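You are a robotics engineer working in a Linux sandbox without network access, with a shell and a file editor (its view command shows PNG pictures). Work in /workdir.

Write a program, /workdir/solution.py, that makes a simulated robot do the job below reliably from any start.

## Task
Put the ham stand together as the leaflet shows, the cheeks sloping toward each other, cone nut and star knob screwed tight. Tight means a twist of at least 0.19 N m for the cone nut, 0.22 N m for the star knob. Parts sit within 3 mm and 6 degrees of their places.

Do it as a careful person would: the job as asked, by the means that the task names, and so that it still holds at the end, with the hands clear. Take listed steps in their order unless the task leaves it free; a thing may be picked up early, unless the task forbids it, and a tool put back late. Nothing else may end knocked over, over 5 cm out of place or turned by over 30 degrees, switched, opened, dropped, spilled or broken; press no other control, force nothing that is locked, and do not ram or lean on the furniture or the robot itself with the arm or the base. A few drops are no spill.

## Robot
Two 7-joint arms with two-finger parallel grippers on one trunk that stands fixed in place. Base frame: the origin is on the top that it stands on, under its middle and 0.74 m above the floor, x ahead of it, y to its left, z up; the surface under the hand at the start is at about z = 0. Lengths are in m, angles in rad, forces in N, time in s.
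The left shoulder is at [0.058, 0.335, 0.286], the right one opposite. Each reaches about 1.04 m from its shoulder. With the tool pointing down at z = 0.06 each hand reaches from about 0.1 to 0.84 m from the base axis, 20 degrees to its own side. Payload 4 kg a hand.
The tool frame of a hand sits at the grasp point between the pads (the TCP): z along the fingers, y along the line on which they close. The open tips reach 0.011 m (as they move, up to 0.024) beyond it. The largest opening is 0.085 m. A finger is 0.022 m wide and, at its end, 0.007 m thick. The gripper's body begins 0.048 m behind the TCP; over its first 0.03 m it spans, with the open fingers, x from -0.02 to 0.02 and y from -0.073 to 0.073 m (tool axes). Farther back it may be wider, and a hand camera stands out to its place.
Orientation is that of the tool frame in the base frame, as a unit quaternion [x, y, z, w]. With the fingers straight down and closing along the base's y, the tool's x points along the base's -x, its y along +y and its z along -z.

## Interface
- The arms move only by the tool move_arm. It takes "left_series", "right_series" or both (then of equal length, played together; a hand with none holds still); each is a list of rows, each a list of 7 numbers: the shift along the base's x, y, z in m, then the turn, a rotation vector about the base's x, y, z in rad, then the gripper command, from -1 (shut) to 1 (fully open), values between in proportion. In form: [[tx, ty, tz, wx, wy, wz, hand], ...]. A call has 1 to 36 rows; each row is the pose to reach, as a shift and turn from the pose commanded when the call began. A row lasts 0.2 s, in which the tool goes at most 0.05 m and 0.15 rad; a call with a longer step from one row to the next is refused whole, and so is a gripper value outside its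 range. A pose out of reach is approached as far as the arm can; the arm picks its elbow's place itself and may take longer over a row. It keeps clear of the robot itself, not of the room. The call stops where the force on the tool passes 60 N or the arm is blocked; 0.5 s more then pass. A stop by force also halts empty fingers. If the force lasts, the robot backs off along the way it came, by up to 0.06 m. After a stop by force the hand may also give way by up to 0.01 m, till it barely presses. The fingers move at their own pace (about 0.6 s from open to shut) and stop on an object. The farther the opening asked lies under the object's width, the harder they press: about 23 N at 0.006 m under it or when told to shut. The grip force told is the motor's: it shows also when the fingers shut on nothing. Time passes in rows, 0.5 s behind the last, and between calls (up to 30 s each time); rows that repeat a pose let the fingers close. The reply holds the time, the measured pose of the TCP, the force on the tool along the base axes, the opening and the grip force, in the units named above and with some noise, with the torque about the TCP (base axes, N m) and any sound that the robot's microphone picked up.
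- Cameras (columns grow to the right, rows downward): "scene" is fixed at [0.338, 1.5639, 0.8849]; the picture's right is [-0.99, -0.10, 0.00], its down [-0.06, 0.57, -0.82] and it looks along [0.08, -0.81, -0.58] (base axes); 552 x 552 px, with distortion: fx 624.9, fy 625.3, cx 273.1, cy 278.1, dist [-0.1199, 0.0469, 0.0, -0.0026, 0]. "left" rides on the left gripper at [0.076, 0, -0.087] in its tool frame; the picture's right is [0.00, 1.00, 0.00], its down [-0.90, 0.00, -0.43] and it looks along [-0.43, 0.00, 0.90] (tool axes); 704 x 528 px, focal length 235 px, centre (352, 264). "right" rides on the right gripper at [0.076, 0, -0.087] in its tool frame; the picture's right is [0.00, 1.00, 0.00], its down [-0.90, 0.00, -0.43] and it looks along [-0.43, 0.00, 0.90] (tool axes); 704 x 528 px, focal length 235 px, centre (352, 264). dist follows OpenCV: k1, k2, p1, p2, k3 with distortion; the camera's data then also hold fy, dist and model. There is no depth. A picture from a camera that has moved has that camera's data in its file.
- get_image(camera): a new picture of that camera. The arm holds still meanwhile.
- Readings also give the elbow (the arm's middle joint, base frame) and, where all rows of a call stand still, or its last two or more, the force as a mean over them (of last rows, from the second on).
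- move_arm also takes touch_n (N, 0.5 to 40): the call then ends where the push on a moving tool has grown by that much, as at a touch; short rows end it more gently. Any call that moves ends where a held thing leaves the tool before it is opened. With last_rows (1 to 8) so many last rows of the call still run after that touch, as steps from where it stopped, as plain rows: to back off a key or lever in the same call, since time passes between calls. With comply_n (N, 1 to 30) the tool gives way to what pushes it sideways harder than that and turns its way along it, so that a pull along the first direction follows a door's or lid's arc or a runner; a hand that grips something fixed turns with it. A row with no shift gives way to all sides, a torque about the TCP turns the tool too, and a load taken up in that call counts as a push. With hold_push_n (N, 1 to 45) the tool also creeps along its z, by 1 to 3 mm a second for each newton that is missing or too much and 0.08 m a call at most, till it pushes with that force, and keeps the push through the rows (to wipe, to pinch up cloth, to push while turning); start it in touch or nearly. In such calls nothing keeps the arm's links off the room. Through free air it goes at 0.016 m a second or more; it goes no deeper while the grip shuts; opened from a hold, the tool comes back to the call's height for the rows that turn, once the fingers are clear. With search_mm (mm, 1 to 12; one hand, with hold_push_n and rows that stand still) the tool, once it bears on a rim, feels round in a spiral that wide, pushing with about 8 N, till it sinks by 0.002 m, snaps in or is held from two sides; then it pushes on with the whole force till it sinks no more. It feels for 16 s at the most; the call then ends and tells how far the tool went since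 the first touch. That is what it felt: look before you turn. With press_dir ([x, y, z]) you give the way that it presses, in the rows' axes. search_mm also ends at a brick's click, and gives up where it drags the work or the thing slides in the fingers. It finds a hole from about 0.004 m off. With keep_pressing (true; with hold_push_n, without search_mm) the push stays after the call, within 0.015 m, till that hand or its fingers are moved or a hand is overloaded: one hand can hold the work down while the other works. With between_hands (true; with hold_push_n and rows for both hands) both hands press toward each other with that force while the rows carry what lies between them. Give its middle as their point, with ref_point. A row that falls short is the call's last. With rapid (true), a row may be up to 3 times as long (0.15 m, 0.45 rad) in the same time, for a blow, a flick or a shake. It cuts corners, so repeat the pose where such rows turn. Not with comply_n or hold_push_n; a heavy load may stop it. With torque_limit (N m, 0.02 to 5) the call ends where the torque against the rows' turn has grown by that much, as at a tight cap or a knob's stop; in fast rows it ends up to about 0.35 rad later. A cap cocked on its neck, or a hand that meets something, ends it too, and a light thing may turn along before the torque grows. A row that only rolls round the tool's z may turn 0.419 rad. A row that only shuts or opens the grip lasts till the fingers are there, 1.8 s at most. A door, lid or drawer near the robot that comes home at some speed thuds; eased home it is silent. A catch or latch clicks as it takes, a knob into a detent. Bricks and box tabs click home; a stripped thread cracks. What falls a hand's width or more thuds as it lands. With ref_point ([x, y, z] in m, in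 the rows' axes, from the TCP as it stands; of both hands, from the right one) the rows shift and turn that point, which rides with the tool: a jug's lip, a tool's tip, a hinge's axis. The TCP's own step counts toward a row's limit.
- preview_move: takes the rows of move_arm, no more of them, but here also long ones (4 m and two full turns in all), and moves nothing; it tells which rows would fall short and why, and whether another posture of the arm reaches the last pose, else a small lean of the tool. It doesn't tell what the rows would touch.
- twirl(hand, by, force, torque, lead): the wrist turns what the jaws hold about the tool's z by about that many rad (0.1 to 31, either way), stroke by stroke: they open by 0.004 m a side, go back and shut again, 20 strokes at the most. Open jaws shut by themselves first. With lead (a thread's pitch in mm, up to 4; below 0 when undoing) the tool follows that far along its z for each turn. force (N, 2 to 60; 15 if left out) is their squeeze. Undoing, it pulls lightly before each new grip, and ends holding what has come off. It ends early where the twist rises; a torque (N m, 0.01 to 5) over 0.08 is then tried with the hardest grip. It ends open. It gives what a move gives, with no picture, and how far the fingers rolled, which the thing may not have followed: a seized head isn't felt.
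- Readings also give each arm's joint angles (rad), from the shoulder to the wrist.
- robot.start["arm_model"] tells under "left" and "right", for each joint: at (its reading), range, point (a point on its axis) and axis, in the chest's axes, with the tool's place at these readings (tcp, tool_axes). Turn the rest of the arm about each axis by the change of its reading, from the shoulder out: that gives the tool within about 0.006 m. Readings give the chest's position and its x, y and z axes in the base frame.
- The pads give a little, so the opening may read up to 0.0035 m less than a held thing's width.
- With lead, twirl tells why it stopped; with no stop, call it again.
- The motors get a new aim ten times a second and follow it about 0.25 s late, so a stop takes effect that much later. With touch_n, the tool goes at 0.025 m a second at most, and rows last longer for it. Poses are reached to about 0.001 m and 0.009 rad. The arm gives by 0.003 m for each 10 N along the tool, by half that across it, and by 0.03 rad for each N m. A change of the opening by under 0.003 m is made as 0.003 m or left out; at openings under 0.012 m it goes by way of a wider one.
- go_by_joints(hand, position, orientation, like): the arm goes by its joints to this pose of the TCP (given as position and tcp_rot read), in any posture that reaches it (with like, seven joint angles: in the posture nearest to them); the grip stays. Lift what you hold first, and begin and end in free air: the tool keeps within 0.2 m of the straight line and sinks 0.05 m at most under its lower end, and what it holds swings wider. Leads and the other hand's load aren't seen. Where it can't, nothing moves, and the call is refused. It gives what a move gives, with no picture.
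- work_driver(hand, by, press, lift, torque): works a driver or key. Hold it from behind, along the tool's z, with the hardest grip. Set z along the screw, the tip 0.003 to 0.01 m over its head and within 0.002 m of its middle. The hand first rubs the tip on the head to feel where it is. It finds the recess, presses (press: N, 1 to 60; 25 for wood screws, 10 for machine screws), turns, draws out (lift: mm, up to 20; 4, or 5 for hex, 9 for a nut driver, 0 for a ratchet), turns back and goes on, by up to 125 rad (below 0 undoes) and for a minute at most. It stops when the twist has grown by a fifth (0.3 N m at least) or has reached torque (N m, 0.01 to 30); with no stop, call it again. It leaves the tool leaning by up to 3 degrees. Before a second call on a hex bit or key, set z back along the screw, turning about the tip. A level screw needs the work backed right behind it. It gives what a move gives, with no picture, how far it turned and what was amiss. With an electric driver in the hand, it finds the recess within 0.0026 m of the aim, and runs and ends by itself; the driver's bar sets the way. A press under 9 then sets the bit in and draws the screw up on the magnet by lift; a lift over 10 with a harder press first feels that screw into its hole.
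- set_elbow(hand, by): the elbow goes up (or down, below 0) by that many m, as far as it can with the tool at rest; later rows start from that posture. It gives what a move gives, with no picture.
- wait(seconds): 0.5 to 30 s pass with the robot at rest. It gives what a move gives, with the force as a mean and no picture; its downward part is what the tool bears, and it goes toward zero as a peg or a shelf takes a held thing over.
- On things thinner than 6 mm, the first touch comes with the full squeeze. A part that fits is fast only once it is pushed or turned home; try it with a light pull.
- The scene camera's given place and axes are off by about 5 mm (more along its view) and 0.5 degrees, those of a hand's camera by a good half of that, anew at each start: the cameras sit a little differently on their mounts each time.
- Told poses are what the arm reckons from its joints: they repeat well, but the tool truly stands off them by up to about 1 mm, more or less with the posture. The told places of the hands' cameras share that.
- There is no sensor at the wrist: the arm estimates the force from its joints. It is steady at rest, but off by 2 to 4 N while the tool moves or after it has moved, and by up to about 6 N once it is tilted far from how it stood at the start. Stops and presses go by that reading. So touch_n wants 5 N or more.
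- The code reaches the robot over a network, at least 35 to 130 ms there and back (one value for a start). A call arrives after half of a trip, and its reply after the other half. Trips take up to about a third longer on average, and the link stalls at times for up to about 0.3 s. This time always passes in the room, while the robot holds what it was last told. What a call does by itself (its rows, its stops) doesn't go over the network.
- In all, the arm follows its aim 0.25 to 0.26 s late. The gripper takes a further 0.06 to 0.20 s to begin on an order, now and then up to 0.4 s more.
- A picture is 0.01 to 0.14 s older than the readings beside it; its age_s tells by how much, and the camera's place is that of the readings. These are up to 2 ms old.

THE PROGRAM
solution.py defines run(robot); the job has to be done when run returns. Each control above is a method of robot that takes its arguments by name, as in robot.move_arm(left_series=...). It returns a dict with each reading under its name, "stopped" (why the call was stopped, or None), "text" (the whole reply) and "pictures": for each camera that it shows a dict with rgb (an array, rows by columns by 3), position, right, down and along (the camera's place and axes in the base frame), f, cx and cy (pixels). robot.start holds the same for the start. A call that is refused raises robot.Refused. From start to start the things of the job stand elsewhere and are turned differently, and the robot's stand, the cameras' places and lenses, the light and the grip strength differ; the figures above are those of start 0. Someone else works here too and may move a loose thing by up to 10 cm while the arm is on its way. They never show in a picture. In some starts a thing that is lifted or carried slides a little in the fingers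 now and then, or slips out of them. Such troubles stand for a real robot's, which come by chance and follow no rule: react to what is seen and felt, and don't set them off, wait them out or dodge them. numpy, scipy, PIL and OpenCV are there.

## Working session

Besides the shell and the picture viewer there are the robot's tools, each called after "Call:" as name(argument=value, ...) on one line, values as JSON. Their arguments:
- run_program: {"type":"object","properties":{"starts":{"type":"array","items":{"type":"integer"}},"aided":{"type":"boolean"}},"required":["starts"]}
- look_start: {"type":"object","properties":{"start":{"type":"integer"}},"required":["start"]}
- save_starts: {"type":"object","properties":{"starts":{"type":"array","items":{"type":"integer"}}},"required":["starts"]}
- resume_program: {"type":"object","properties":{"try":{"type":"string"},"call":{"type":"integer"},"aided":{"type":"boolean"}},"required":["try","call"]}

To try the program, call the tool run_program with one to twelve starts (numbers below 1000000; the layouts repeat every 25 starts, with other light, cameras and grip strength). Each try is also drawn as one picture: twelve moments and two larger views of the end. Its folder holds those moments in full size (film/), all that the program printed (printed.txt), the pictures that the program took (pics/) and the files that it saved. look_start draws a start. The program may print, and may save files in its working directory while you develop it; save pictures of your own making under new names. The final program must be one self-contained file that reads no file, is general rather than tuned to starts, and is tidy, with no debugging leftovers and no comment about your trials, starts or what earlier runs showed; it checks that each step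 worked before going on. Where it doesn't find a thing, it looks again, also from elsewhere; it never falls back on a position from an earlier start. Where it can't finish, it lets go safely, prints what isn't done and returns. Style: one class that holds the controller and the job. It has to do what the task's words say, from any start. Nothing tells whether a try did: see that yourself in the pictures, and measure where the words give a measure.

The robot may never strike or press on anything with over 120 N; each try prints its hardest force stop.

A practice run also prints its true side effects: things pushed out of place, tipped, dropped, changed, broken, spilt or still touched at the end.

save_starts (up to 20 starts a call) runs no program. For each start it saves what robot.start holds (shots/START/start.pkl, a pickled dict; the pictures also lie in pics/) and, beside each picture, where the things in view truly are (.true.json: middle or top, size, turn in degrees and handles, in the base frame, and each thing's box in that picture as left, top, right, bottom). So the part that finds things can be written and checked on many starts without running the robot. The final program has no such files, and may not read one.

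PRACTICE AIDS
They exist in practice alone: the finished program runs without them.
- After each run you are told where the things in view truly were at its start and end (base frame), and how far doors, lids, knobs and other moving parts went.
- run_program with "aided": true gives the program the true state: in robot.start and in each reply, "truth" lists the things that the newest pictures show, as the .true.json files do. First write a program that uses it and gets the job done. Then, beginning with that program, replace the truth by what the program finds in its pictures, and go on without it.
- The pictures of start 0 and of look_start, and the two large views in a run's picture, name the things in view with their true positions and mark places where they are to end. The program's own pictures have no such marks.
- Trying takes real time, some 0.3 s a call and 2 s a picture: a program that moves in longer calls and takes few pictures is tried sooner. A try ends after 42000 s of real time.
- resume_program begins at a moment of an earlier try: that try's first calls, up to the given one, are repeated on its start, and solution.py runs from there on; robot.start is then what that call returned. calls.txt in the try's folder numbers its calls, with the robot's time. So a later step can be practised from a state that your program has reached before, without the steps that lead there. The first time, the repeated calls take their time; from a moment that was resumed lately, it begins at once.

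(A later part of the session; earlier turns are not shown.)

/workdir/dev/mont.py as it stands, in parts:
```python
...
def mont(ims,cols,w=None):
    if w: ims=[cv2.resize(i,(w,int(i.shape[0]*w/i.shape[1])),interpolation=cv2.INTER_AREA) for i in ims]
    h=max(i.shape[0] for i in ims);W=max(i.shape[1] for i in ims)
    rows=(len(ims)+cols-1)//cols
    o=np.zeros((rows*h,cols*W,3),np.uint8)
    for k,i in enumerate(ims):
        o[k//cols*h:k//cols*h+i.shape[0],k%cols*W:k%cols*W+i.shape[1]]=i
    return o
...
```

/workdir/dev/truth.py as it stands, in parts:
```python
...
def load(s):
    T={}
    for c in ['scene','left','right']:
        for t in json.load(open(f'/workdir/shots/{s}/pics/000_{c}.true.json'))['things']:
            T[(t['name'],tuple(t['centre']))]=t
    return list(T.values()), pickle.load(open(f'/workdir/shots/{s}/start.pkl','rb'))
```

```bash
cd /workdir; ls; ls dev dev/src runs; wc -l dev/src/*.py; cat dev/src/a_geometry.py
```

```text
dev
pics
runs
shots
solution.py
start0
v
dev:
base.py
dims.py
e1.py
m1.py
m2.py
m3.py
m4.py
meas.py
mont.py
mount0L.pkl
mount4L.pkl
src
truth.py

dev/src:
a_geometry.py
b_parts.py
c_vision.py
d_motion.py

runs:
003_start24
004_start4
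005_start4
006_start0
007_start0
008_start0
  101 dev/src/a_geometry.py
   97 dev/src/b_parts.py
  148 dev/src/c_vision.py
  123 dev/src/d_motion.py
  469 total
import itertools
from types import SimpleNamespace as Record

import cv2
import numpy as np
from scipy import ndimage
from scipy.spatial import ConvexHull
from scipy.spatial.transform import Rotation

X, Y, Z = np.eye(3)
MM = 0.001


# ---------------------------------------------------------------- poses

def pose(position=(0, 0, 0), turn=(0, 0, 0)):
    """A 4 x 4 pose from a position and a rotation vector; both may be stacks."""
    position, turn = np.broadcast_arrays(np.asarray(position, float), np.asarray(turn, float))
    result = np.zeros(position.shape[:-1] + (4, 4))
    axes = Rotation.from_rotvec(turn.reshape(-1, 3).copy()).as_matrix()
    result[..., :3, :3] = axes.reshape(position.shape + (3,))
    result[..., :3, 3] = position
    result[..., 3, 3] = 1
    return result


def spin(angle, axis=Z):
    return pose(turn=np.multiply.outer(angle, axis))


def inverse(frame):
    return np.linalg.inv(frame)


def carry(frame, points):
    """Points given in a frame (or a stack of frames), in that frame's parent."""
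    return points @ np.swapaxes(frame[..., :3, :3], -1, -2) + frame[..., None, :3, 3]


def turn_between(first, second):
    """The rotation vector, in parent axes, that takes one pose's axes to another's."""
    return Rotation.from_matrix(second[..., :3, :3] @ np.swapaxes(first[..., :3, :3], -1, -2)).as_rotvec()


def length(vectors):
    return np.linalg.norm(vectors, axis=-1)


def unit(vectors):
    return vectors / np.maximum(length(vectors), 1e-12)[..., None]


def dot(first, second):
    return np.sum(first * second, axis=-1)


def heading(vectors):
    return np.arctan2(vectors[..., 1], vectors[..., 0])


# ---------------------------------------------------------------- shapes (sizes in mm)

def box(x, y, z):
    """The corners of a box; each side is a width about zero or a (low, high) pair."""
    sides = [side if np.ndim(side) else (-side / 2, side / 2) for side in (x, y, z)]
    return np.array(list(itertools.product(*sides)), float)


def ring(radius, z, count=24, x=0.0):
    angles = np.arange(count) * 2 * np.pi / count
    return np.column_stack([x + radius * np.cos(angles), radius * np.sin(angles), np.full(count, z)])


def lathe(*profile, count=24, x=0.0):
    return np.vstack([ring(radius, z, count, x) for radius, z in profile])


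def window(x, y, z, wide, deep):
    return np.array([[x + i * wide / 2, y + j * deep / 2, z] for i, j in ((1, 1), (-1, 1), (-1, -1), (1, -1))])


def shape(solids, marks=()):
    """Convex solids, and closed outlines on faces that look up, as a table of edges."""
    planes, edges = [], []
    for index, corners in enumerate(solids):
        hull = ConvexHull(corners * MM)
        planes.append(np.unique(hull.equations.round(7), axis=0))
        found = {}
        for facet, beside in enumerate(hull.neighbors):
            for corner, other in enumerate(beside):
                normals = hull.equations[[facet, other], :3]
                if normals[0] @ normals[1] < 0.9999:
                    found[tuple(sorted(np.delete(hull.simplices[facet], corner)))] = normals
        for ends, normals in sorted(found.items()):
            edges.append((hull.points[list(ends)], normals, normals[0] @ normals[1] < 0.77, index))
    for outline in marks:
        for ends in zip(outline * MM, np.roll(outline, -1, axis=0) * MM):
            edges.append((ends, (Z, Z), True, 0))
    ends, normals, sharp, owner = map(np.array, zip(*edges))
    return Record(ends=ends, normals=normals, sharp=sharp, owner=owner, planes=planes,
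                  solids=[corners * MM for corners in solids])
```

```bash
cd /workdir; cat dev/src/b_parts.py; cat dev/src/c_vision.py
```

```text
# ---------------------------------------------------------------- the things (sizes in mm)

def fingertip(opening):
    """How far the fingertips reach beyond the TCP: they swing forward as the jaws close."""
    return 0.011 + 0.057 * (np.sqrt(1 - (opening / 0.114 - 0.103) ** 2) - 0.766)


def grips(point, closing, width, angles, depths, cost=0.0, ahead=-Z):
    """Tool poses in a part's frame: the tips pass a point by a depth, coming in at angles about the closing line."""
    found = []
    for angle, depth, side in itertools.product(angles, depths, (1, -1)):
        along = Rotation.from_rotvec(np.radians(angle) * closing).apply(ahead)
        tool = pose(np.array(point) * MM + along * (depth * MM - fingertip(width * MM)))
        tool[:3, :3] = np.column_stack([np.cross(side * closing, along), side * closing, along])
        found.append(Record(tool=tool, width=width * MM, cost=cost + abs(angle) / 60 + (depths[0] - depth) / 8))
    return found


def resting(model, down):
    """The pose of a model that lies on the origin with one of its directions pointing down."""
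    frame = pose(turn=Rotation.align_vectors([-Z], [unit(np.array(down, float))])[0].as_rotvec())
    corners = carry(frame, np.vstack(model.solids))
    low, high = corners.min(axis=0), corners.max(axis=0)
    return pose((-(low[0] + high[0]) / 2, -(low[1] + high[1]) / 2, -low[2])) @ frame


def kind(model, colour, folds=1, downs=(-Z,), holds=(), **more):
    corners = np.vstack(model.solids)
    middle = (corners.min(axis=0) + corners.max(axis=0)) / 2
    return Record(model=model, colour=colour, middle=middle, radius=length(corners - middle).max(),
                  twins=spin(np.arange(folds) * 2 * np.pi / folds), grips=list(holds),
                  rests=[resting(model, down) for down in downs], **more)


def hexagon(radius, z):
    angles = np.radians(np.add.outer(np.arange(6) * 60, (-4, 4))).ravel()
    return np.column_stack([radius * np.cos(angles), radius * np.sin(angles), np.full(12, z)])


def fork():
    """The two bent prongs of the hoof rest, as short straight tubes."""
    bends = np.radians([0, 22.5, 45, 67.5, 90])
    stations = [(27 * np.sin(bend), 57.5 - 27 * np.cos(bend), bend) for bend in bends] + [(27, 78, np.pi / 2)]
    cuts = [carry(pose((0, y, z), (bend - np.pi / 2, 0, 0)), ring(4, 0, 10)) for y, z, bend in stations]
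    return [np.vstack(pair) * (1, side, 1) for side in (1, -1) for pair in zip(cuts, cuts[1:])]


def prism(wide, profile):
    return np.array([(x, y, z) for x in (-wide / 2, wide / 2) for y, z in profile], float)


FAN = (0, 15, -15, 30, -30, 45, -45)
WIDE_FAN = FAN + (60, -60, 90, -90, 135, -135)
DISH_WALL = np.radians(45)

KINDS = {
    "board": kind(shape([box(350, 150, (0, 26)), lathe((3, 26), (3, 40), count=12, x=-105)],
                        [window(135, 0, 26, 24.8, 24.8), window(-5, 48, 26, 40.8, 12.8),
                         window(-5, -48, 26, 40.8, 12.8)]), "walnut"),
    "leaflet": kind(shape([prism(420, [(-96, 0), (-92, 0), (52, 265), (55, 264)])]), "paper"),
    "block": kind(shape([box(190, 80, (0, 26))], [window(-59, 0, 26, 26, 26)]), "blue"),
    "holder": kind(shape([box(150, 60, (0, 26))], [window(x, 0, 26, 42, 14) for x in (-37, 37)]), "blue", 2),
    "dish": kind(shape([lathe((28, 0), (46, 14), (44, 16), count=32)], [ring(27.5, 3, 32), ring(3.3, 3, 12)]),
                 "steel", 24,
                 holds=grips((39, 0, 10), np.array([np.cos(DISH_WALL), 0, -np.sin(DISH_WALL)]), 3, (0,), (4,),
                             ahead=np.array([-np.sin(DISH_WALL), 0, -np.cos(DISH_WALL)]))),
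    "nut": kind(shape([lathe((13.3, 0), (13.3, 19), count=16), lathe((12.3, 19), (2, 40), count=16)]),
                "brass", 24, (X, -Z),
                grips((0, 0, 10), Y, 27, (0,), (6,)) + grips((0, 0, 13.5), Y, 27, (45, -45), (5.5,))
                + grips((0, 0, 11), Y, 27, (60, -60, 75, -75, 90, -90, 105, -105, 120, -120, 135, -135), (9, 5))),
    "cheek": kind(shape([prism(52, [(-16, 20), (16, 20), (16, 33), (-7, 78), (-16, 78)]), box(40, 12, (0, 20))]),
                  "beech", 1, (-Z, -Y, (0, 45, 23), X, -X),
                  grips((0, -2, 45), X, 52, WIDE_FAN, (15, 7))),
    "post": kind(shape([box(36, 36, (20, 170)), box(24, 24, (0, 20)), box(18, 18, (170, 186.5)),
                        lathe((4, 186.5), (4, 200), count=12)]), "beech", 4, (-Z, X),
                 grips((0, 0, 148), Y, 36, WIDE_FAN, (12, 8))),
    "arm": kind(shape([box(106, 36, (0, 18))], [window(35, 0, 18, 18.8, 18.8), window(-35, 0, 18, 12.8, 12.8)]),
                "beech", 1, (-Z, Y, -Y), grips((35, 0, 9), Y, 36, FAN[:5], (7, 4, 1.5))),
    "knob": kind(shape([np.vstack([hexagon(21, 14), hexagon(21, 25), hexagon(18, 28)]), lathe((15, 0), (15, 14))]),
                 "black", 6, (-Z, Z, Y), grips((0, 0, 19), Y, 37, WIDE_FAN, (12, 8))),
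    "hoof": kind(shape([box(18, 22, (16, 28)), box(12, 12, (0, 16))] + fork()), "steel", 2, (-Z, (1, 0, 0.1)),
                 grips((0, 0, 22), X, 18, FAN[:3], (4, 1.5))),
}

# The steps of the leaflet: a part, its kind, what it goes on, its seat there, and how far it sinks into that seat.
STEPS = [Record(name=name, kind=sort, parent=parent, seat=pose(np.array(at) * MM, (0, 0, turn)), travel=travel * MM)
         for name, sort, parent, at, turn, travel in (
    ("steel dish", "dish", "board", (-105, 0, 26), 0, 14),
    ("cone nut", "nut", "board", (-105, 0, 29), 0, 11),
    ("first cheek", "cheek", "board", (-5, -48, 6), 0, 20),
    ("second cheek", "cheek", "board", (-5, 48, 6), np.pi, 20),
    ("stand post", "post", "board", (135, 0, 6), 0, 20),
    ("stand arm", "arm", "stand post", (-35, 0, 170), 0, 16.5),
    ("star knob", "knob", "stand post", (0, 0, 188), 0, 12),
    ("hoof rest", "hoof", "stand arm", (-35, 0, 2), 0, 16))]


# ---------------------------------------------------------------- seeing

def make_view(picture):
    """A picture as a pinhole view: its told place, its lens and its brightness and colour planes."""
    rgb = np.asarray(picture["rgb"], np.uint8)
    focal, centre = picture["f"], np.array([picture["cx"], picture["cy"]]) - 0.5
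    if picture.get("dist") is not None:
        lens = np.array([[focal, 0, centre[0]], [0, picture.get("fy", focal), centre[1]], [0, 0, 1]])
        ideal = np.array([[focal, 0, centre[0]], [0, focal, centre[1]], [0, 0, 1]])
        rgb = cv2.undistort(rgb, lens, np.asarray(picture["dist"], float), None, ideal)
    told = pose(picture["position"])
    axes = np.column_stack([picture["right"], picture["down"], picture["along"]])
    told[:3, :3] = Rotation.from_matrix(axes).as_matrix()
    red, green, blue = cv2.split(cv2.GaussianBlur(rgb.astype(np.float32), (0, 0), 0.7))
    planes = np.dstack([(red + green + blue) / 3, 0.9 * (red - blue), 1.1 * green - 0.55 * (red + blue)])
    return Record(rgb=rgb, planes=planes, focal=focal, centre=centre, told=told, mount=np.eye(4), screens=[])


def eye_of(view):
    return view.told @ view.mount


def project(view, local):
    """Pixels of points given in the camera's frame, and whether they lie in the picture."""
    pixels = view.centre + view.focal * local[..., :2] / np.maximum(local[..., 2:], 1e-3)
    height, width = view.rgb.shape[:2]
    inside = (local[..., 2] > 0.02) & (pixels > 3).all(-1) & (pixels < (width - 4, height - 4)).all(-1)
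    return pixels, inside


def sample(image, pixels):
    pixels = pixels.astype(np.float32)
    return cv2.remap(image, pixels[..., 0], pixels[..., 1], cv2.INTER_LINEAR, borderMode=cv2.BORDER_REPLICATE)


def screened(points, eye, planes, skin=0.0):
    """Whether a convex solid, grown by skin, stands between each point and the eye."""
    start = points @ planes[:, :3].T + planes[:, 3] - skin
    rate = (eye - points) @ planes[:, :3].T
    crossing = -start / np.where(np.abs(rate) < 1e-12, 1e-12, rate)
    enters = np.where(rate < 0, crossing, 0).max(axis=1).clip(0)
    leaves = np.where(rate >= 0, crossing, 1).min(axis=1).clip(None, 1)
    return enters < leaves


def visible_edges(model, place, view, spacing=3.0):
    """Points along the edges of a model that a view can show, with their directions and edge numbers."""
    eye = (inverse(place) @ eye_of(view))[:3, 3]
    middles = model.ends.mean(axis=1)
    facing = dot(model.normals, unit(eye - middles)[:, None]) > 0.02
    outline = facing[:, 0] != facing[:, 1]
    spans = model.ends[:, 1] - model.ends[:, 0]
    pixels = view.focal * length(np.cross(spans, unit(eye - middles))) / length(eye - middles)
    counts = np.where(outline | (model.sharp & facing[:, 0]), np.ceil(pixels / spacing), 0).astype(int)
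    edge = np.repeat(np.arange(len(counts)), counts)
    share = (np.arange(len(edge)) - np.repeat(np.cumsum(counts) - counts, counts) + 0.5) / counts[edge]
    points = model.ends[edge, 0] + share[:, None] * spans[edge]
    seen = project(view, carry(inverse(eye_of(view)) @ place, points))[1]
    for index, planes in enumerate(model.planes):
        seen &= (model.owner[edge] == index) | ~screened(points, eye, planes, 0.05 * MM)
    for frame, solids, skin in view.screens:
        local = inverse(frame) @ place
        for planes in solids:
            seen[seen] = ~screened(carry(local, points[seen]), carry(local, eye[None])[0], planes, skin)
    edge = edge[seen]
    return Record(points=points[seen], along=unit(spans[edge]), edge=edge, share=share[seen],
                  weight=(pixels[edge] / counts[edge] / spacing), outline=outline[edge])


def nearest_edges(view, pixels, normals, reach):
    """For each pixel, how far along its normal the picture's edge lies, and how clear that edge is (0 to 1)."""
    steps = np.arange(-2 * int(reach) - 3, 2 * int(reach) + 4) * 0.5
    line = pixels[:, None] + steps[:, None] * normals[:, None]
    aside = normals[:, None, ::-1] * (1, -1)
    profile = sum(sample(view.planes, line + shift * aside) for shift in (-1, 0, 1)) / 3
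    slope = length(profile[:, 2:] - profile[:, :-2])
    before, peak, after = slope[:, :-2], slope[:, 1:-1], slope[:, 2:]
    contrast = peak / (profile[:, 2:-2, 0] + 40)
    clear = np.where((peak > before) & (peak >= after), contrast ** 2 / (contrast ** 2 + 0.035 ** 2), 0)
    merit = clear * contrast ** 0.25 * np.exp(-0.5 * (steps[2:-2] / (0.7 * reach)) ** 2)
    best = np.arange(len(pixels)), merit.argmax(axis=1)
    bend = np.minimum(before[best] - 2 * peak[best] + after[best], -1e-6)
    between = (0.25 * (before[best] - after[best]) / bend).clip(-0.25, 0.25)
    return steps[2:-2][best[1]] + between, clear[best]


def edge_terms(model, place, view, reach):
    """Gaps between a model's edges and the picture's, and their rates for a twist of the camera."""
    edges = visible_edges(model, place, view)
    if len(edges.points) < 5:
        return None
    frame = inverse(eye_of(view)) @ place
    local = carry(frame, edges.points)
    pixels = project(view, local)[0]
    normals = unit(project(view, carry(frame, edges.points + 1e-4 * edges.along))[0] - pixels)[:, ::-1] * (1, -1)
    edges.gap, edges.clear = nearest_edges(view, pixels, normals, reach)
    depth = local[:, 2:]
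    pull = view.focal / depth * np.column_stack([normals, -dot(normals, local[:, :2] / depth)])
    edges.rates = np.hstack([pull, np.cross(local, pull)])
    edges.pixels, edges.across = pixels, normals
    return edges


def twist_map(frame):
    """Takes a twist (shift, turn) about a frame's origin and axes into the frame's parent."""
    axes, origin = frame[:3, :3], frame[:3, 3]
    return np.block([[axes, np.cross(origin, axes.T).T], [np.zeros((3, 3)), axes]])


def fit(model, place, views, freedom, pivot=None, reaches=(6, 4, 3, 2, 2, 2), calibrate=False):
    """Moves a model till its edges lie on those of the views.

    freedom gives the doubt of the first guess, as three shifts and three turns about pivot.
    With calibrate, the mount that the views share is corrected too.
    Returns the place and the share of its edges that the pictures confirm.
    """
    pivot = pose(place[:3, 3]) if pivot is None else pivot
    doubt = np.concatenate([freedom, MOUNT_DOUBT if calibrate else []])
    moved, support = np.zeros(len(doubt)), 0.0
    for reach in reaches:
        rates, gaps, weights, clear = [], [], [], []
        for view in views:
            terms = edge_terms(model, place, view, reach)
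            if terms is not None:
                own = terms.rates @ twist_map(inverse(eye_of(view)) @ pivot)
                rates.append(np.hstack([own, -terms.rates]) if calibrate else own)
                gaps.append(terms.gap)
                weights.append(terms.weight)
                clear.append(terms.clear)
        if not rates:
            return place, 0.0
        rates, (gaps, weights, clear) = np.vstack(rates) * doubt, map(np.concatenate, (gaps, weights, clear))
        step = np.zeros(len(doubt))
        for scale in (reach, 0.5 * reach, 0.3 * reach, 0.3 * reach):
            trust = weights * clear / (1 + ((gaps - rates @ step) / scale) ** 2) ** 2
            step = np.linalg.solve(rates.T * trust @ rates + np.eye(len(doubt)), rates.T @ (trust * gaps) - moved)
        moved += step
        support = np.average(clear * np.exp(-0.5 * (gaps - rates @ step) ** 2), weights=weights)
        step = step * doubt
        place = pivot @ pose(step[:3], step[3:6]) @ inverse(pivot) @ place
        if calibrate:
            views[0].mount[:] = views[0].mount @ pose(step[6:9], step[9:])
    return place, support


MOUNT_DOUBT = (0.004, 0.004, 0.004, 0.008, 0.008, 0.008)
```

```bash
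cd /workdir; cat dev/src/d_motion.py; cat dev/dims.py; cat dev/truth.py; cat dev/mont.py
```

```text
# ---------------------------------------------------------------- the arms

HANDS = ("left", "right")
UPPER_ARM, FOREARM, WRIST_TO_TCP, FULL_OPENING = 0.4208, 0.3143, 0.3095, 0.085
CAMERA = pose((0.076, 0, -0.087), (0, -0.442, 0)) @ spin(np.pi / 2)
MAST = shape([lathe((52, 0), (52, 90), count=12), box((-160, 60), 64, (85, 120)),
              np.vstack([box((-45, 5), 30, (110, 120)), box((-300, -170), 60, (690, 700))])])
LEAFLET_PROP = shape([prism(420, [(-96, 0), (97, 0), (97, 20), (56, 266), (50, 266)])])


def posture(shoulder, tools):
    """Elbow, wrist and last joint of an arm with its elbow up, and its slack: below 0 it is out of its range."""
    along = tools[..., :3, 2]
    wrist = tools[..., :3, 3] - WRIST_TO_TCP * along
    stretch, line = length(wrist - shoulder), unit(wrist - shoulder)
    side = unit(np.cross(Z, line))
    out = (UPPER_ARM ** 2 - FOREARM ** 2 + stretch ** 2) / (2 * stretch)
    rise = np.sqrt((UPPER_ARM ** 2 - out ** 2).clip(0))
    elbow = shoulder + out[..., None] * line + rise[..., None] * np.cross(line, side)
    forearm = unit(wrist - elbow)
    hinge = unit(np.cross(forearm, along))
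    bend, twist = np.arccos(dot(forearm, along).clip(-1, 1)), np.arccos(dot(side, hinge).clip(-1, 1))
    roll = np.arctan2(dot(np.cross(hinge, -tools[..., :3, 1]), along), dot(hinge, -tools[..., :3, 1]))
    slack = np.min([(0.730 - stretch) / 0.04, (stretch - 0.25) / 0.04, (bend - 0.25) / 0.25, (1.98 - bend) / 0.25,
                    (2.0 - twist) / 0.4, (2.9 - np.abs(roll)) / 0.4,
                    (length((wrist - shoulder)[..., :2]) - 0.13) / 0.06], axis=0)
    return Record(elbow=elbow, wrist=wrist, roll=roll, slack=slack)


def to_polar(shoulder, tool):
    """A tool pose as the wrist's bearing and distance, the TCP's height, the tool's lean (2) and its roll."""
    arm = posture(shoulder, tool)
    bearing = heading(arm.wrist - shoulder)
    local = (spin(-bearing) @ tool)[:3, :3]
    lean = unit(np.cross(-Z, local[:, 2])) * np.arccos(np.clip(-local[2, 2], -1, 1))
    roll = heading(Rotation.from_rotvec(-lean).apply(local[:, 0]))
    roll -= 2 * np.pi * np.round((roll + arm.roll) / (2 * np.pi))
    return np.array([bearing, length((arm.wrist - shoulder)[:2]), tool[2, 3], lean[0], lean[1], roll])


def from_polar(shoulder, polar):
    tools = spin(polar[:, 0]) @ pose(turn=polar[:, [3, 4, 4]] * (1, 1, 0)) @ spin(polar[:, 5]) @ spin(np.pi, X)
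    outward = np.column_stack([np.cos(polar[:, 0]), np.sin(polar[:, 0])])
    tools[:, :2, 3] = shoulder[:2] + polar[:, 1:2] * outward + WRIST_TO_TCP * tools[:, :2, 2]
    tools[:, 2, 3] = polar[:, 2]
    return tools


def polar_span(change):
    """About how far the hand moves, in m, for a change of polar coordinates."""
    return length(change * (0.6, 1, 1, 0.3, 0.3, 0.2))


def straight(start, end, step=0.01):
    """Poses from one to another, the first left out."""
    shift, turn = end[:3, 3] - start[:3, 3], turn_between(start, end)
    count = int(max(length(shift) / step, length(turn) / (4 * step))) + 1
    share = np.arange(1, count + 1)[:, None] / count
    tools = pose(turn=share * turn) @ start
    tools[:, :3, 3] = start[:3, 3] + share * shift
    return tools


def hand_balls(opening):
    """The hand as balls (x, y, z, radius) in the tool's frame."""
    tip, half = fingertip(opening), opening / 2
    balls = [(0, 0, z, 0.04) for z in (-0.11, -0.14, -0.17, -0.2, -0.24)]
    balls += [(0, 0, -0.3, 0.06), (0.083, 0, -0.095, 0.026), (-0.038, 0, -0.095, 0.028), (0.068, 0, -0.149, 0.022)]
    for side in (1, -1):
        balls += [(0, side * 0.02, -0.07, 0.022), (0.068, side * 0.03, -0.149, 0.022)]
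        balls += [(x, side * (half + y), tip, 0) for x in (-0.0105, 0.0105) for y in (0, 0.007)]
        balls += [(x, side * (half + 0.004), tip - back, 0.004)
                  for x in (-0.007, 0, 0.007) for back in (0.004, 0.012, 0.02, 0.028)]
        knuckles = np.linspace((half + 0.013, tip - 0.038), (0.054 + 0.12 * opening, -0.06 - 0.2 * opening), 5)
        balls += [(x, side * y, z, 0.01) for x in (-0.01, 0.01) for y, z in knuckles]
    return np.array(balls)


def hand_screens(opening):
    """The hand as solids that hide things from its own camera."""
    tip, half = fingertip(opening) / MM, opening / 2 / MM
    solids = [box(42, 150, (-110, -40))]
    for side in (1, -1):
        solids.append(box(22, (half, half + 9), (tip - 38, tip)) * (1, side, 1))
        knuckle = box(38, (half - 3, half + 24), (tip - 52, tip - 33))
        solids.append(np.vstack([knuckle, box(40, (8, 73), (-80, -45))]) * (1, side, 1))
    return shape(solids).planes


def limb_balls(shoulder, elbow, wrist):
    """Balls along an arm from its shoulder to its wrist, wider about the elbow, whose place is less sure."""
    share = np.linspace(0.15, 1, 7)[:, None]
    elbow, wrist = elbow[..., None, :], wrist[..., None, :]
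    centres = np.concatenate([shoulder + share * (elbow - shoulder), wrist + share * (elbow - wrist)], axis=-2)
    return centres, 0.05 + 0.025 * np.tile(share[:, 0], 2)


def obstacle(frame, model):
    corners = np.vstack(model.solids)
    middle = (corners.min(axis=0) + corners.max(axis=0)) / 2
    return Record(into=inverse(frame), planes=model.planes, middle=carry(frame, middle[None])[0],
                  radius=length(corners - middle).max())


def clearance(centres, radii, obstacles, far=0.05):
    """For each set of balls, the least gap to the table and to the obstacles, up to far."""
    radii = np.broadcast_to(radii, centres.shape[:-1])
    gaps = np.minimum(centres[..., 2] - radii, far)
    for each in obstacles:
        near = length(centres - each.middle) < each.radius + radii + far
        if near.any():
            local = carry(each.into, centres[near])
            depth = np.min([(local @ planes[:, :3].T + planes[:, 3]).max(axis=1) for planes in each.planes], axis=0)
            gaps[near] = np.minimum(gaps[near], depth - radii[near])
    return gaps.min(axis=-1)


def outline_points(model):
    """Points along a model's edges, thinned to about one in 8 mm."""
    points = np.vstack([np.linspace(*ends, int(length(ends[1] - ends[0]) / 0.012) + 2) for ends in model.ends])
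    return points[np.unique((points / 0.008).round(), axis=0, return_index=True)[1]]
import sys,json,pickle
exec(open('/workdir/dev/src/a_geometry.py').read());exec(open('/workdir/dev/src/c_vision.py').read())
from scipy.optimize import least_squares
from mont import mont
def loadpng(f):
    d=json.load(open(f.replace('.png','.json')));d['rgb']=cv2.imread(f)[...,::-1].copy();return d
def draw(model,place,view,size=480,pad=12,pts=True):
    e=visible_edges(model,place,view,1.5)
    px=project(view,carry(inverse(eye_of(view))@place,e.points))[0]
    if not len(px): return np.zeros((size,size,3),np.uint8)
    c=(px.min(0)+px.max(0))/2;s=size/((px.max(0)-px.min(0)).max()+2*pad)
    M=np.array([[s,0,size/2-s*c[0]],[0,s,size/2-s*c[1]]])
    im=cv2.warpAffine(np.ascontiguousarray(view.rgb[...,::-1]),M,(size,size),flags=cv2.INTER_CUBIC)
    if pts:
      for p in px*s+M[:,2]: cv2.circle(im,(int(p[0]*16),int(p[1]*16)),14,(0,255,0),-1,cv2.LINE_AA,4)
    return im
def fitdims(make,D,free,place,views,dof=(0,1,5),reaches=(4,3,2,2,2)):
    D=dict(D)
    for reach in reaches:
        m=make(D);T=[(v,edge_terms(m,place,v,reach)) for v in views];T=[t for t in T if t[1] is not None]
        def pl(x):
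            t=np.zeros(6);t[list(dof)]=x[len(free):];return pose(place[:3,3]+t[:3]*MM,t[3:]*.01)@pose(-place[:3,3])@place
        def res(x):
            mm=make({**D,**{k:D[k]+d for k,d in zip(free,x)}});r=[]
            assert len(mm.ends)==len(m.ends)
            for v,t in T:
                P=mm.ends[t.edge,0]*(1-t.share[:,None])+mm.ends[t.edge,1]*t.share[:,None]
                px=project(v,carry(inverse(eye_of(v))@pl(x),P))[0]
                r.append((dot(px-t.pixels,t.across)-t.gap)*np.sqrt(t.clear*t.weight))
            return np.concatenate(r+[x*.3])
        o=least_squares(res,np.zeros(len(free)+len(dof)),loss='cauchy',f_scale=reach*.25,diff_step=None,x_scale=1,jac=lambda x:np.column_stack([(res(x+.02*e)-res(x))/.02 for e in np.eye(len(x))]),max_nfev=8)
        for k,d in zip(free,o.x):D[k]+=d
        place=pl(o.x)
    print({k:round(float(D[k]),2) for k in free},place[:3,3].round(4),np.degrees(heading(place[:3,0])).round(2),'med',np.median(abs(o.fun)).round(2))
    return D,place
def at(x,y,yaw,z=0): return pose((x,y,z),(0,0,np.radians(yaw)))
def views_of(pics,mount):
    V=[make_view(p) for p in pics]
    for v in V:
        v.mount=mount
        v.screens=[(v.told,[shape([box(400,(17,200),(30,122))]).planes[0]],0)]
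    return V
def mkboard(D): return shape([box(D['L'],D['W'],(0,40)),lathe((D['sr'],40),(D['sr'],D['sh']),count=12,x=D['sx'])],[window(D['px'],0,40,D['pw'],D['pw'])]+[window(D['cx'],s*D['cy'],40,D['cl'],D['cw']) for s in(1,-1)])
BD=dict(L=350,W=150,sr=3.5,sh=52,sx=-105,px=125,pw=25,cx=-5,cy=47,cl=41,cw=12)
def mkboard(D): return shape([box(D['L'],D['W'],(0,D['T'])),lathe((D['sr'],D['T']),(D['sr'],D['sh']),count=12,x=D['sx'])],[window(D['px'],0,D['T'],D['pw'],D['pw'])]+[window(D['cx'],s*D['cy'],D['T'],D['cl'],D['cw']) for s in(1,-1)])
BD=dict(L=350,W=150,T=26,sr=3.,sh=40,sx=-105,px=135,pw=25,cx=-6,cy=48,cl=41,cw=12.6)
BD.update(sx=-105,cx=-5,pw=24.8,cl=40.8,cw=12.8)
def mkpost(D): return shape([box(36,36,(D['z1'],D['z2'])),box(24,24,(0,D['z1'])),box(D['tw'],D['tw'],(D['z2'],D['z3'])),lathe((D['sr'],D['z3']),(D['sr'],200),count=12)])
PD=dict(z1=20,z2=172,z3=188,tw=20,sr=4)
def mkarm(D): return shape([box(106,36,(0,18))],[window(D['bx'],0,18,D['bw'],D['bw']),window(D['sx'],0,18,D['sw'],D['sw'])])
AD=dict(bx=-35,bw=20.8,sx=37,sw=12.8)
def mkblock(D): return shape([box(190,80,(0,26))],[window(D['bx'],0,26,D['bw'],D['bw'])])
KD=dict(bx=-55,bw=25)
def mkknob(D):
    def lobes(r,z):
        a=(np.arange(6)[:,None]*60+np.array([-1,1])*D['la']).ravel()*np.pi/180
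        return np.column_stack([r*np.cos(a),r*np.sin(a),np.full(12,z)])
    return shape([np.vstack([lobes(D['r'],D['z1']),lobes(D['r'],D['z2']),lobes(D['r']-D['ch'],28)]),lathe((D['hr'],0),(D['hr'],D['z1']))])
ND=dict(r=21,z1=12,z2=25,ch=2,hr=13,la=7)
def mkhoof(D):
    a=np.radians([0,22.5,45,67.5,90]);S=[]
    for s in(1,-1):
        def sec(y,z,t):
            b=np.arange(10)*np.pi/5
            return np.column_stack([D['tr']*np.cos(b),s*(y+D['tr']*np.sin(b)*np.sin(t)),z-D['tr']*np.sin(b)*np.cos(t)])
        C=[sec(D['R']*np.sin(t),D['z0']+D['R']*(1-np.cos(t)),t) for t in a]+[sec(D['R'],D['top'],a[-1])]
        S+=[np.vstack(p) for p in zip(C,C[1:])]
    return shape([box(D['cx'],D['cy'],(16,D['cz'])),box(12,12,(0,16))]+S)
HD=dict(cx=18,cy=18,cz=24,tr=4,R=27,z0=27,top=78)
PD=dict(z1=20,z2=170,z3=186.5,tw=18,sr=4)
AD=dict(bx=-35,bw=18.8,sx=35,sw=12.8)
ND=dict(r=21,z1=14,z2=25,ch=3,hr=15,la=4)
HD=dict(cx=18,cy=22,cz=28,tr=4,R=27,z0=30.5,top=78)
def mkcheek(D):
    pr=[(-16,D['z1']),(16,D['z1']),(16,D['z2']),(-16+D['tw'],78),(-16,78)]
    return shape([np.array([(x,y,z) for x in(-26,26) for y,z in pr],float),box(D['tl'],(D['ty']-6,D['ty']+6),(0,D['z1']))])
CD=dict(z1=18,z2=26,tw=8,tl=40,ty=0)
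def mknut(D):
    return shape([lathe((D['r'],0),(D['r'],D['z1']),count=16),lathe((D['r2'],D['z1']),(D['r3'],40),count=16)])
UD=dict(r=13.5,z1=19,r2=12,r3=2)
def mkdish(D):
    return shape([lathe((D['rb'],0),(46,D['zr']),(46,D['zt']),count=32)],[ring(D['ri'],D['zt'],32),ring(D['rf'],D['zf'],32),ring(D['rh'],D['zf'],12)])
DD=dict(rb=28,zr=14,zt=16,ri=43,rf=26,zf=2,rh=3.4)
import json,pickle,numpy as np
def load(s):
    T={}
    for c in ['scene','left','right']:
        for t in json.load(open(f'/workdir/shots/{s}/pics/000_{c}.true.json'))['things']:
            T[(t['name'],tuple(t['centre']))]=t
    return list(T.values()), pickle.load(open(f'/workdir/shots/{s}/start.pkl','rb'))
import sys,cv2,numpy as np
def mont(ims,cols,w=None):
    if w: ims=[cv2.resize(i,(w,int(i.shape[0]*w/i.shape[1])),interpolation=cv2.INTER_AREA) for i in ims]
    h=max(i.shape[0] for i in ims);W=max(i.shape[1] for i in ims)
    rows=(len(ims)+cols-1)//cols
    o=np.zeros((rows*h,cols*W,3),np.uint8)
    for k,i in enumerate(ims):
        o[k//cols*h:k//cols*h+i.shape[0],k%cols*W:k%cols*W+i.shape[1]]=i
    return o
if __name__=='__main__':
    out=sys.argv[1];cols=int(sys.argv[2]);w=int(sys.argv[3])
    ims=[]
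    for f in sys.argv[4:]:
        i=cv2.imread(f); 
        if w: i=cv2.resize(i,(w,int(i.shape[0]*w/i.shape[1])),interpolation=cv2.INTER_AREA if w<i.shape[1] else cv2.INTER_CUBIC)
        cv2.putText(i,f[-28:],(3,14),0,0.45,(0,255,255),1); ims.append(i)
    cv2.imwrite(out,mont(ims,cols))
```

View /workdir/start0/pics/000_scene.png

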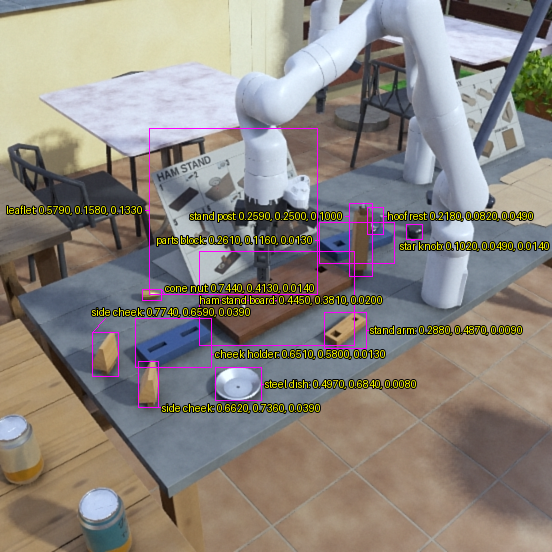

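```bash
cd /workdir; cat > dev/lay.py <<'EOF'
import numpy as np,cv2
from truth import load
from mont import mont
ims=[]
for s in range(25):
    T,st=load(s)
    im=np.full((300,380,3),255,np.uint8);k=210
    def P(p):return (int(190-p[1]*k*0.85),int(250-p[0]*k*0.85))
    for y in(.33,-.33): cv2.circle(im,P((.06,y)),9,(0,0,0),-1);cv2.circle(im,P((.06,y)),int(.73*k*.85),(200,200,200),1)
    for h in('left','right'): cv2.drawMarker(im,P(st[h+'_position']),(0,0,255))
    for t in T:
        c=np.array(t['centre'][:2]);sz=t['size'];a=np.radians(t.get('yaw_deg',t.get('turn',0)) or 0)
        R=np.array([[np.cos(a),-np.sin(a)],[np.sin(a),np.cos(a)]])
        pts=[P(c+R@(np.array([i*sz[0],j*sz[1]])/2)) for i,j in((1,1),(1,-1),(-1,-1),(-1,1))]
        cv2.polylines(im,[np.array(pts)],True,(255,0,0),1)
        n=t['name'].split()[-1]
        if n in('nut','knob','post','dish','rest','arm','cheek'):cv2.putText(im,n[0] if n!='rest' else 'h',(P(c)[0]+4,P(c)[1]-4),0,.4,(0,120,0),1)
        if n=='board':cv2.circle(im,P(c+R@(-.105,0)),3,(0,0,255),-1)
    cv2.putText(im,str(s),(3,16),0,.6,(0,0,0),2);ims.append(im)
print(T[0])
cv2.imwrite('v/a.png',mont(ims,5))
EOF
rm -f v/a.png; python3 dev/lay.py; cat runs/008_start0/calls.txt | head -20; cat dev/base.py
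```

```text
{'name': 'ham stand board', 'centre': [0.317, 0.442, 0.02], 'size': [0.35, 0.15, 0.04], 'yaw': -133.0, 'tilt': 0, 'foot_top_z': [0.0, 0.04], 'box': [544, 0, 704, 284]}
1 4.5 s move_arm
2 5.4 s set_elbow
3 6.2 s move_arm
4 8.4 s move_arm
5 9.2 s set_elbow
6 11.0 s move_arm
7 11.1 s get_image
8 13.3 s move_arm
9 15.6 s move_arm
10 18.7 s set_elbow
11 21.2 s move_arm
12 21.3 s get_image
13 22.6 s move_arm
14 24.8 s move_arm
15 25.7 s set_elbow
16 26.9 s move_arm
17 27.0 s get_image
18 27.9 s move_arm
19 29.5 s move_arm
20 30.9 s set_elbow
import numpy as np, cv2, pickle, time
from scipy.spatial.transform import Rotation as Rot
CAM_P=np.array([0.076,0,-0.087]); 
_a=np.array([-0.428,0,0.9038]);_r=np.array([0,1.,0]);_d=np.cross(_a,_r)
CAM_R=np.column_stack([_r,_d,_a])
def down(yaw):
    "tool down, closing line at yaw+90deg"
    return Rot.from_euler('z',yaw).as_matrix()@np.diag([-1.,1,-1])
def look_pose(eye,target,up=(0,0,1),off=0.35):
    eye=np.array(eye,float);a=np.array(target,float)-eye;a/=np.linalg.norm(a)
    r=np.cross(a,up);r/=np.linalg.norm(r);d=np.cross(a,r)
    C=np.column_stack([r,d,a])@Rot.from_rotvec([-off,0,0]).as_matrix()
    R=C@CAM_R.T
    return eye-R@CAM_P,R
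class X:
    def __init__(s,robot):
        s.r=robot;s.st=robot.start;s.g={'left':1.,'right':1.}
        s.cmd={h:s.pose(h) for h in('left','right')}
        s.truth=robot.start.get('truth')
    def pose(s,h): return np.array(s.st[h+'_position']),Rot.from_quat(s.st[h+'_tcp_rot']).as_matrix()
    def rows(s,h,p,R,g,step=0.045,astep=0.14):
        p0,R0=s.cmd[h];dp=np.array(p)-p0;w=Rot.from_matrix(R@R0.T).as_rotvec()
        n=int(max(1,np.ceil(np.linalg.norm(dp)/step),np.ceil(np.linalg.norm(w)/astep)))
        return [[*(dp*k/n),*(w*k/n),g] for k in range(1,n+1)]
    def go(s,h,p,R=None,g=None,step=0.045,astep=0.14,hold=0,show=False,**kw):
        if R is None:R=s.cmd[h][1]
        if g is not None:s.g[h]=g
        while True:
            rows=s.rows(h,p,R,s.g[h],step,astep);rows+=[rows[-1]]*hold
            last=len(rows)<=36;rows=rows[:36]
            s.st=s.r.move_arm(**{h+'_series':[[float(v) for v in r] for r in rows]},**kw)
            p0,R0=s.cmd[h];e=np.array(rows[-1])
            s.cmd[h]=(p0+e[:3],Rot.from_rotvec(e[3:6]).as_matrix()@R0)
            pm,Rm=s.pose(h)
            if show: print(s.st['text'])
            if s.st['stopped'] or np.linalg.norm(pm-s.cmd[h][0])>0.004 or 'hold_push_n' in kw:
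                print('  !',h,s.st['stopped'],np.round(pm-s.cmd[h][0],4)); s.cmd[h]=(pm,Rm);return s.st
            if last:return s.st
    def gj(s,h,p,R,**kw):
        s.st=s.r.go_by_joints(hand=h,position=[float(v) for v in p],orientation=[float(v) for v in Rot.from_matrix(R).as_quat()],**kw)
        s.cmd[h]=(np.array(p),R);return s.st
    def pic(s,c):
        r=s.r.get_image(camera=c);s.last=r;return r['pictures'][c]
    def thing(s,n,i=0): return [t for t in s.truth if t['name']==n][i]
SH={'left':np.array([.06,.33,.286]),'right':np.array([.06,-.33,.286])}
LT=0.3095
def to_polar(h,p,R):
    w=p-LT*R[:,2]-SH[h];az=np.arctan2(w[1],w[0])
    L=Rot.from_euler('z',-az).as_matrix()@R
    z=L[:,2];ax=np.cross([0,0,-1],z);s=np.linalg.norm(ax);sw=ax/(s+1e-12)*np.arctan2(s,-z[2])
    x=(Rot.from_rotvec(-sw).as_matrix()@L)[:,0]
    return np.array([az,np.hypot(w[0],w[1]),w[2],sw[0],sw[1],np.arctan2(x[1],x[0])])
def from_polar(h,c):
    R=Rot.from_euler('z',c[0]).as_matrix()@Rot.from_rotvec([c[3],c[4],0]).as_matrix()@Rot.from_euler('z',c[5]).as_matrix()@np.diag([1.,-1,-1])
    return SH[h]+[c[1]*np.cos(c[0]),c[1]*np.sin(c[0]),c[2]]+LT*R[:,2],R
def follow(s,h,poses,**kw):
    for i in range(0,len(poses),36):
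        p0,R0=s.cmd[h]
        rows=[[float(v) for v in(*(p-p0),*Rot.from_matrix(R@R0.T).as_rotvec(),s.g[h])] for p,R in poses[i:i+36]]
        s.st=s.r.move_arm(**{h+'_series':rows},**kw);s.cmd[h]=poses[i:i+36][-1]
        pm,Rm=s.pose(h)
        if s.st['stopped'] or np.linalg.norm(pm-s.cmd[h][0])>0.012:
            print('  !',s.st['text']);s.cmd[h]=(pm,Rm);return s.st
    return s.st
def gp(s,h,p,R,**kw):
    a=to_polar(h,*s.cmd[h]);b=to_polar(h,np.array(p,float),R)
    for n in range(1,200):
        P=[from_polar(h,a+(b-a)*k/n) for k in range(n+1)]
        if all(np.linalg.norm(u[0]-v[0])<.045 and Rot.from_matrix(u[1]@v[1].T).magnitude()<.14 for u,v in zip(P,P[1:])):break
    i=0
    while i<n:
        j=min(n,i+20);follow(s,h,P[i+1:j+1],**kw);i=j
    print('gp',h,np.round(b,2),s.st[h+'_joint angles'],s.st[h+'_elbow'],np.round(s.pose(h)[0]-p,4))
    return s.st
X.gp=gp;X.follow=follow
```

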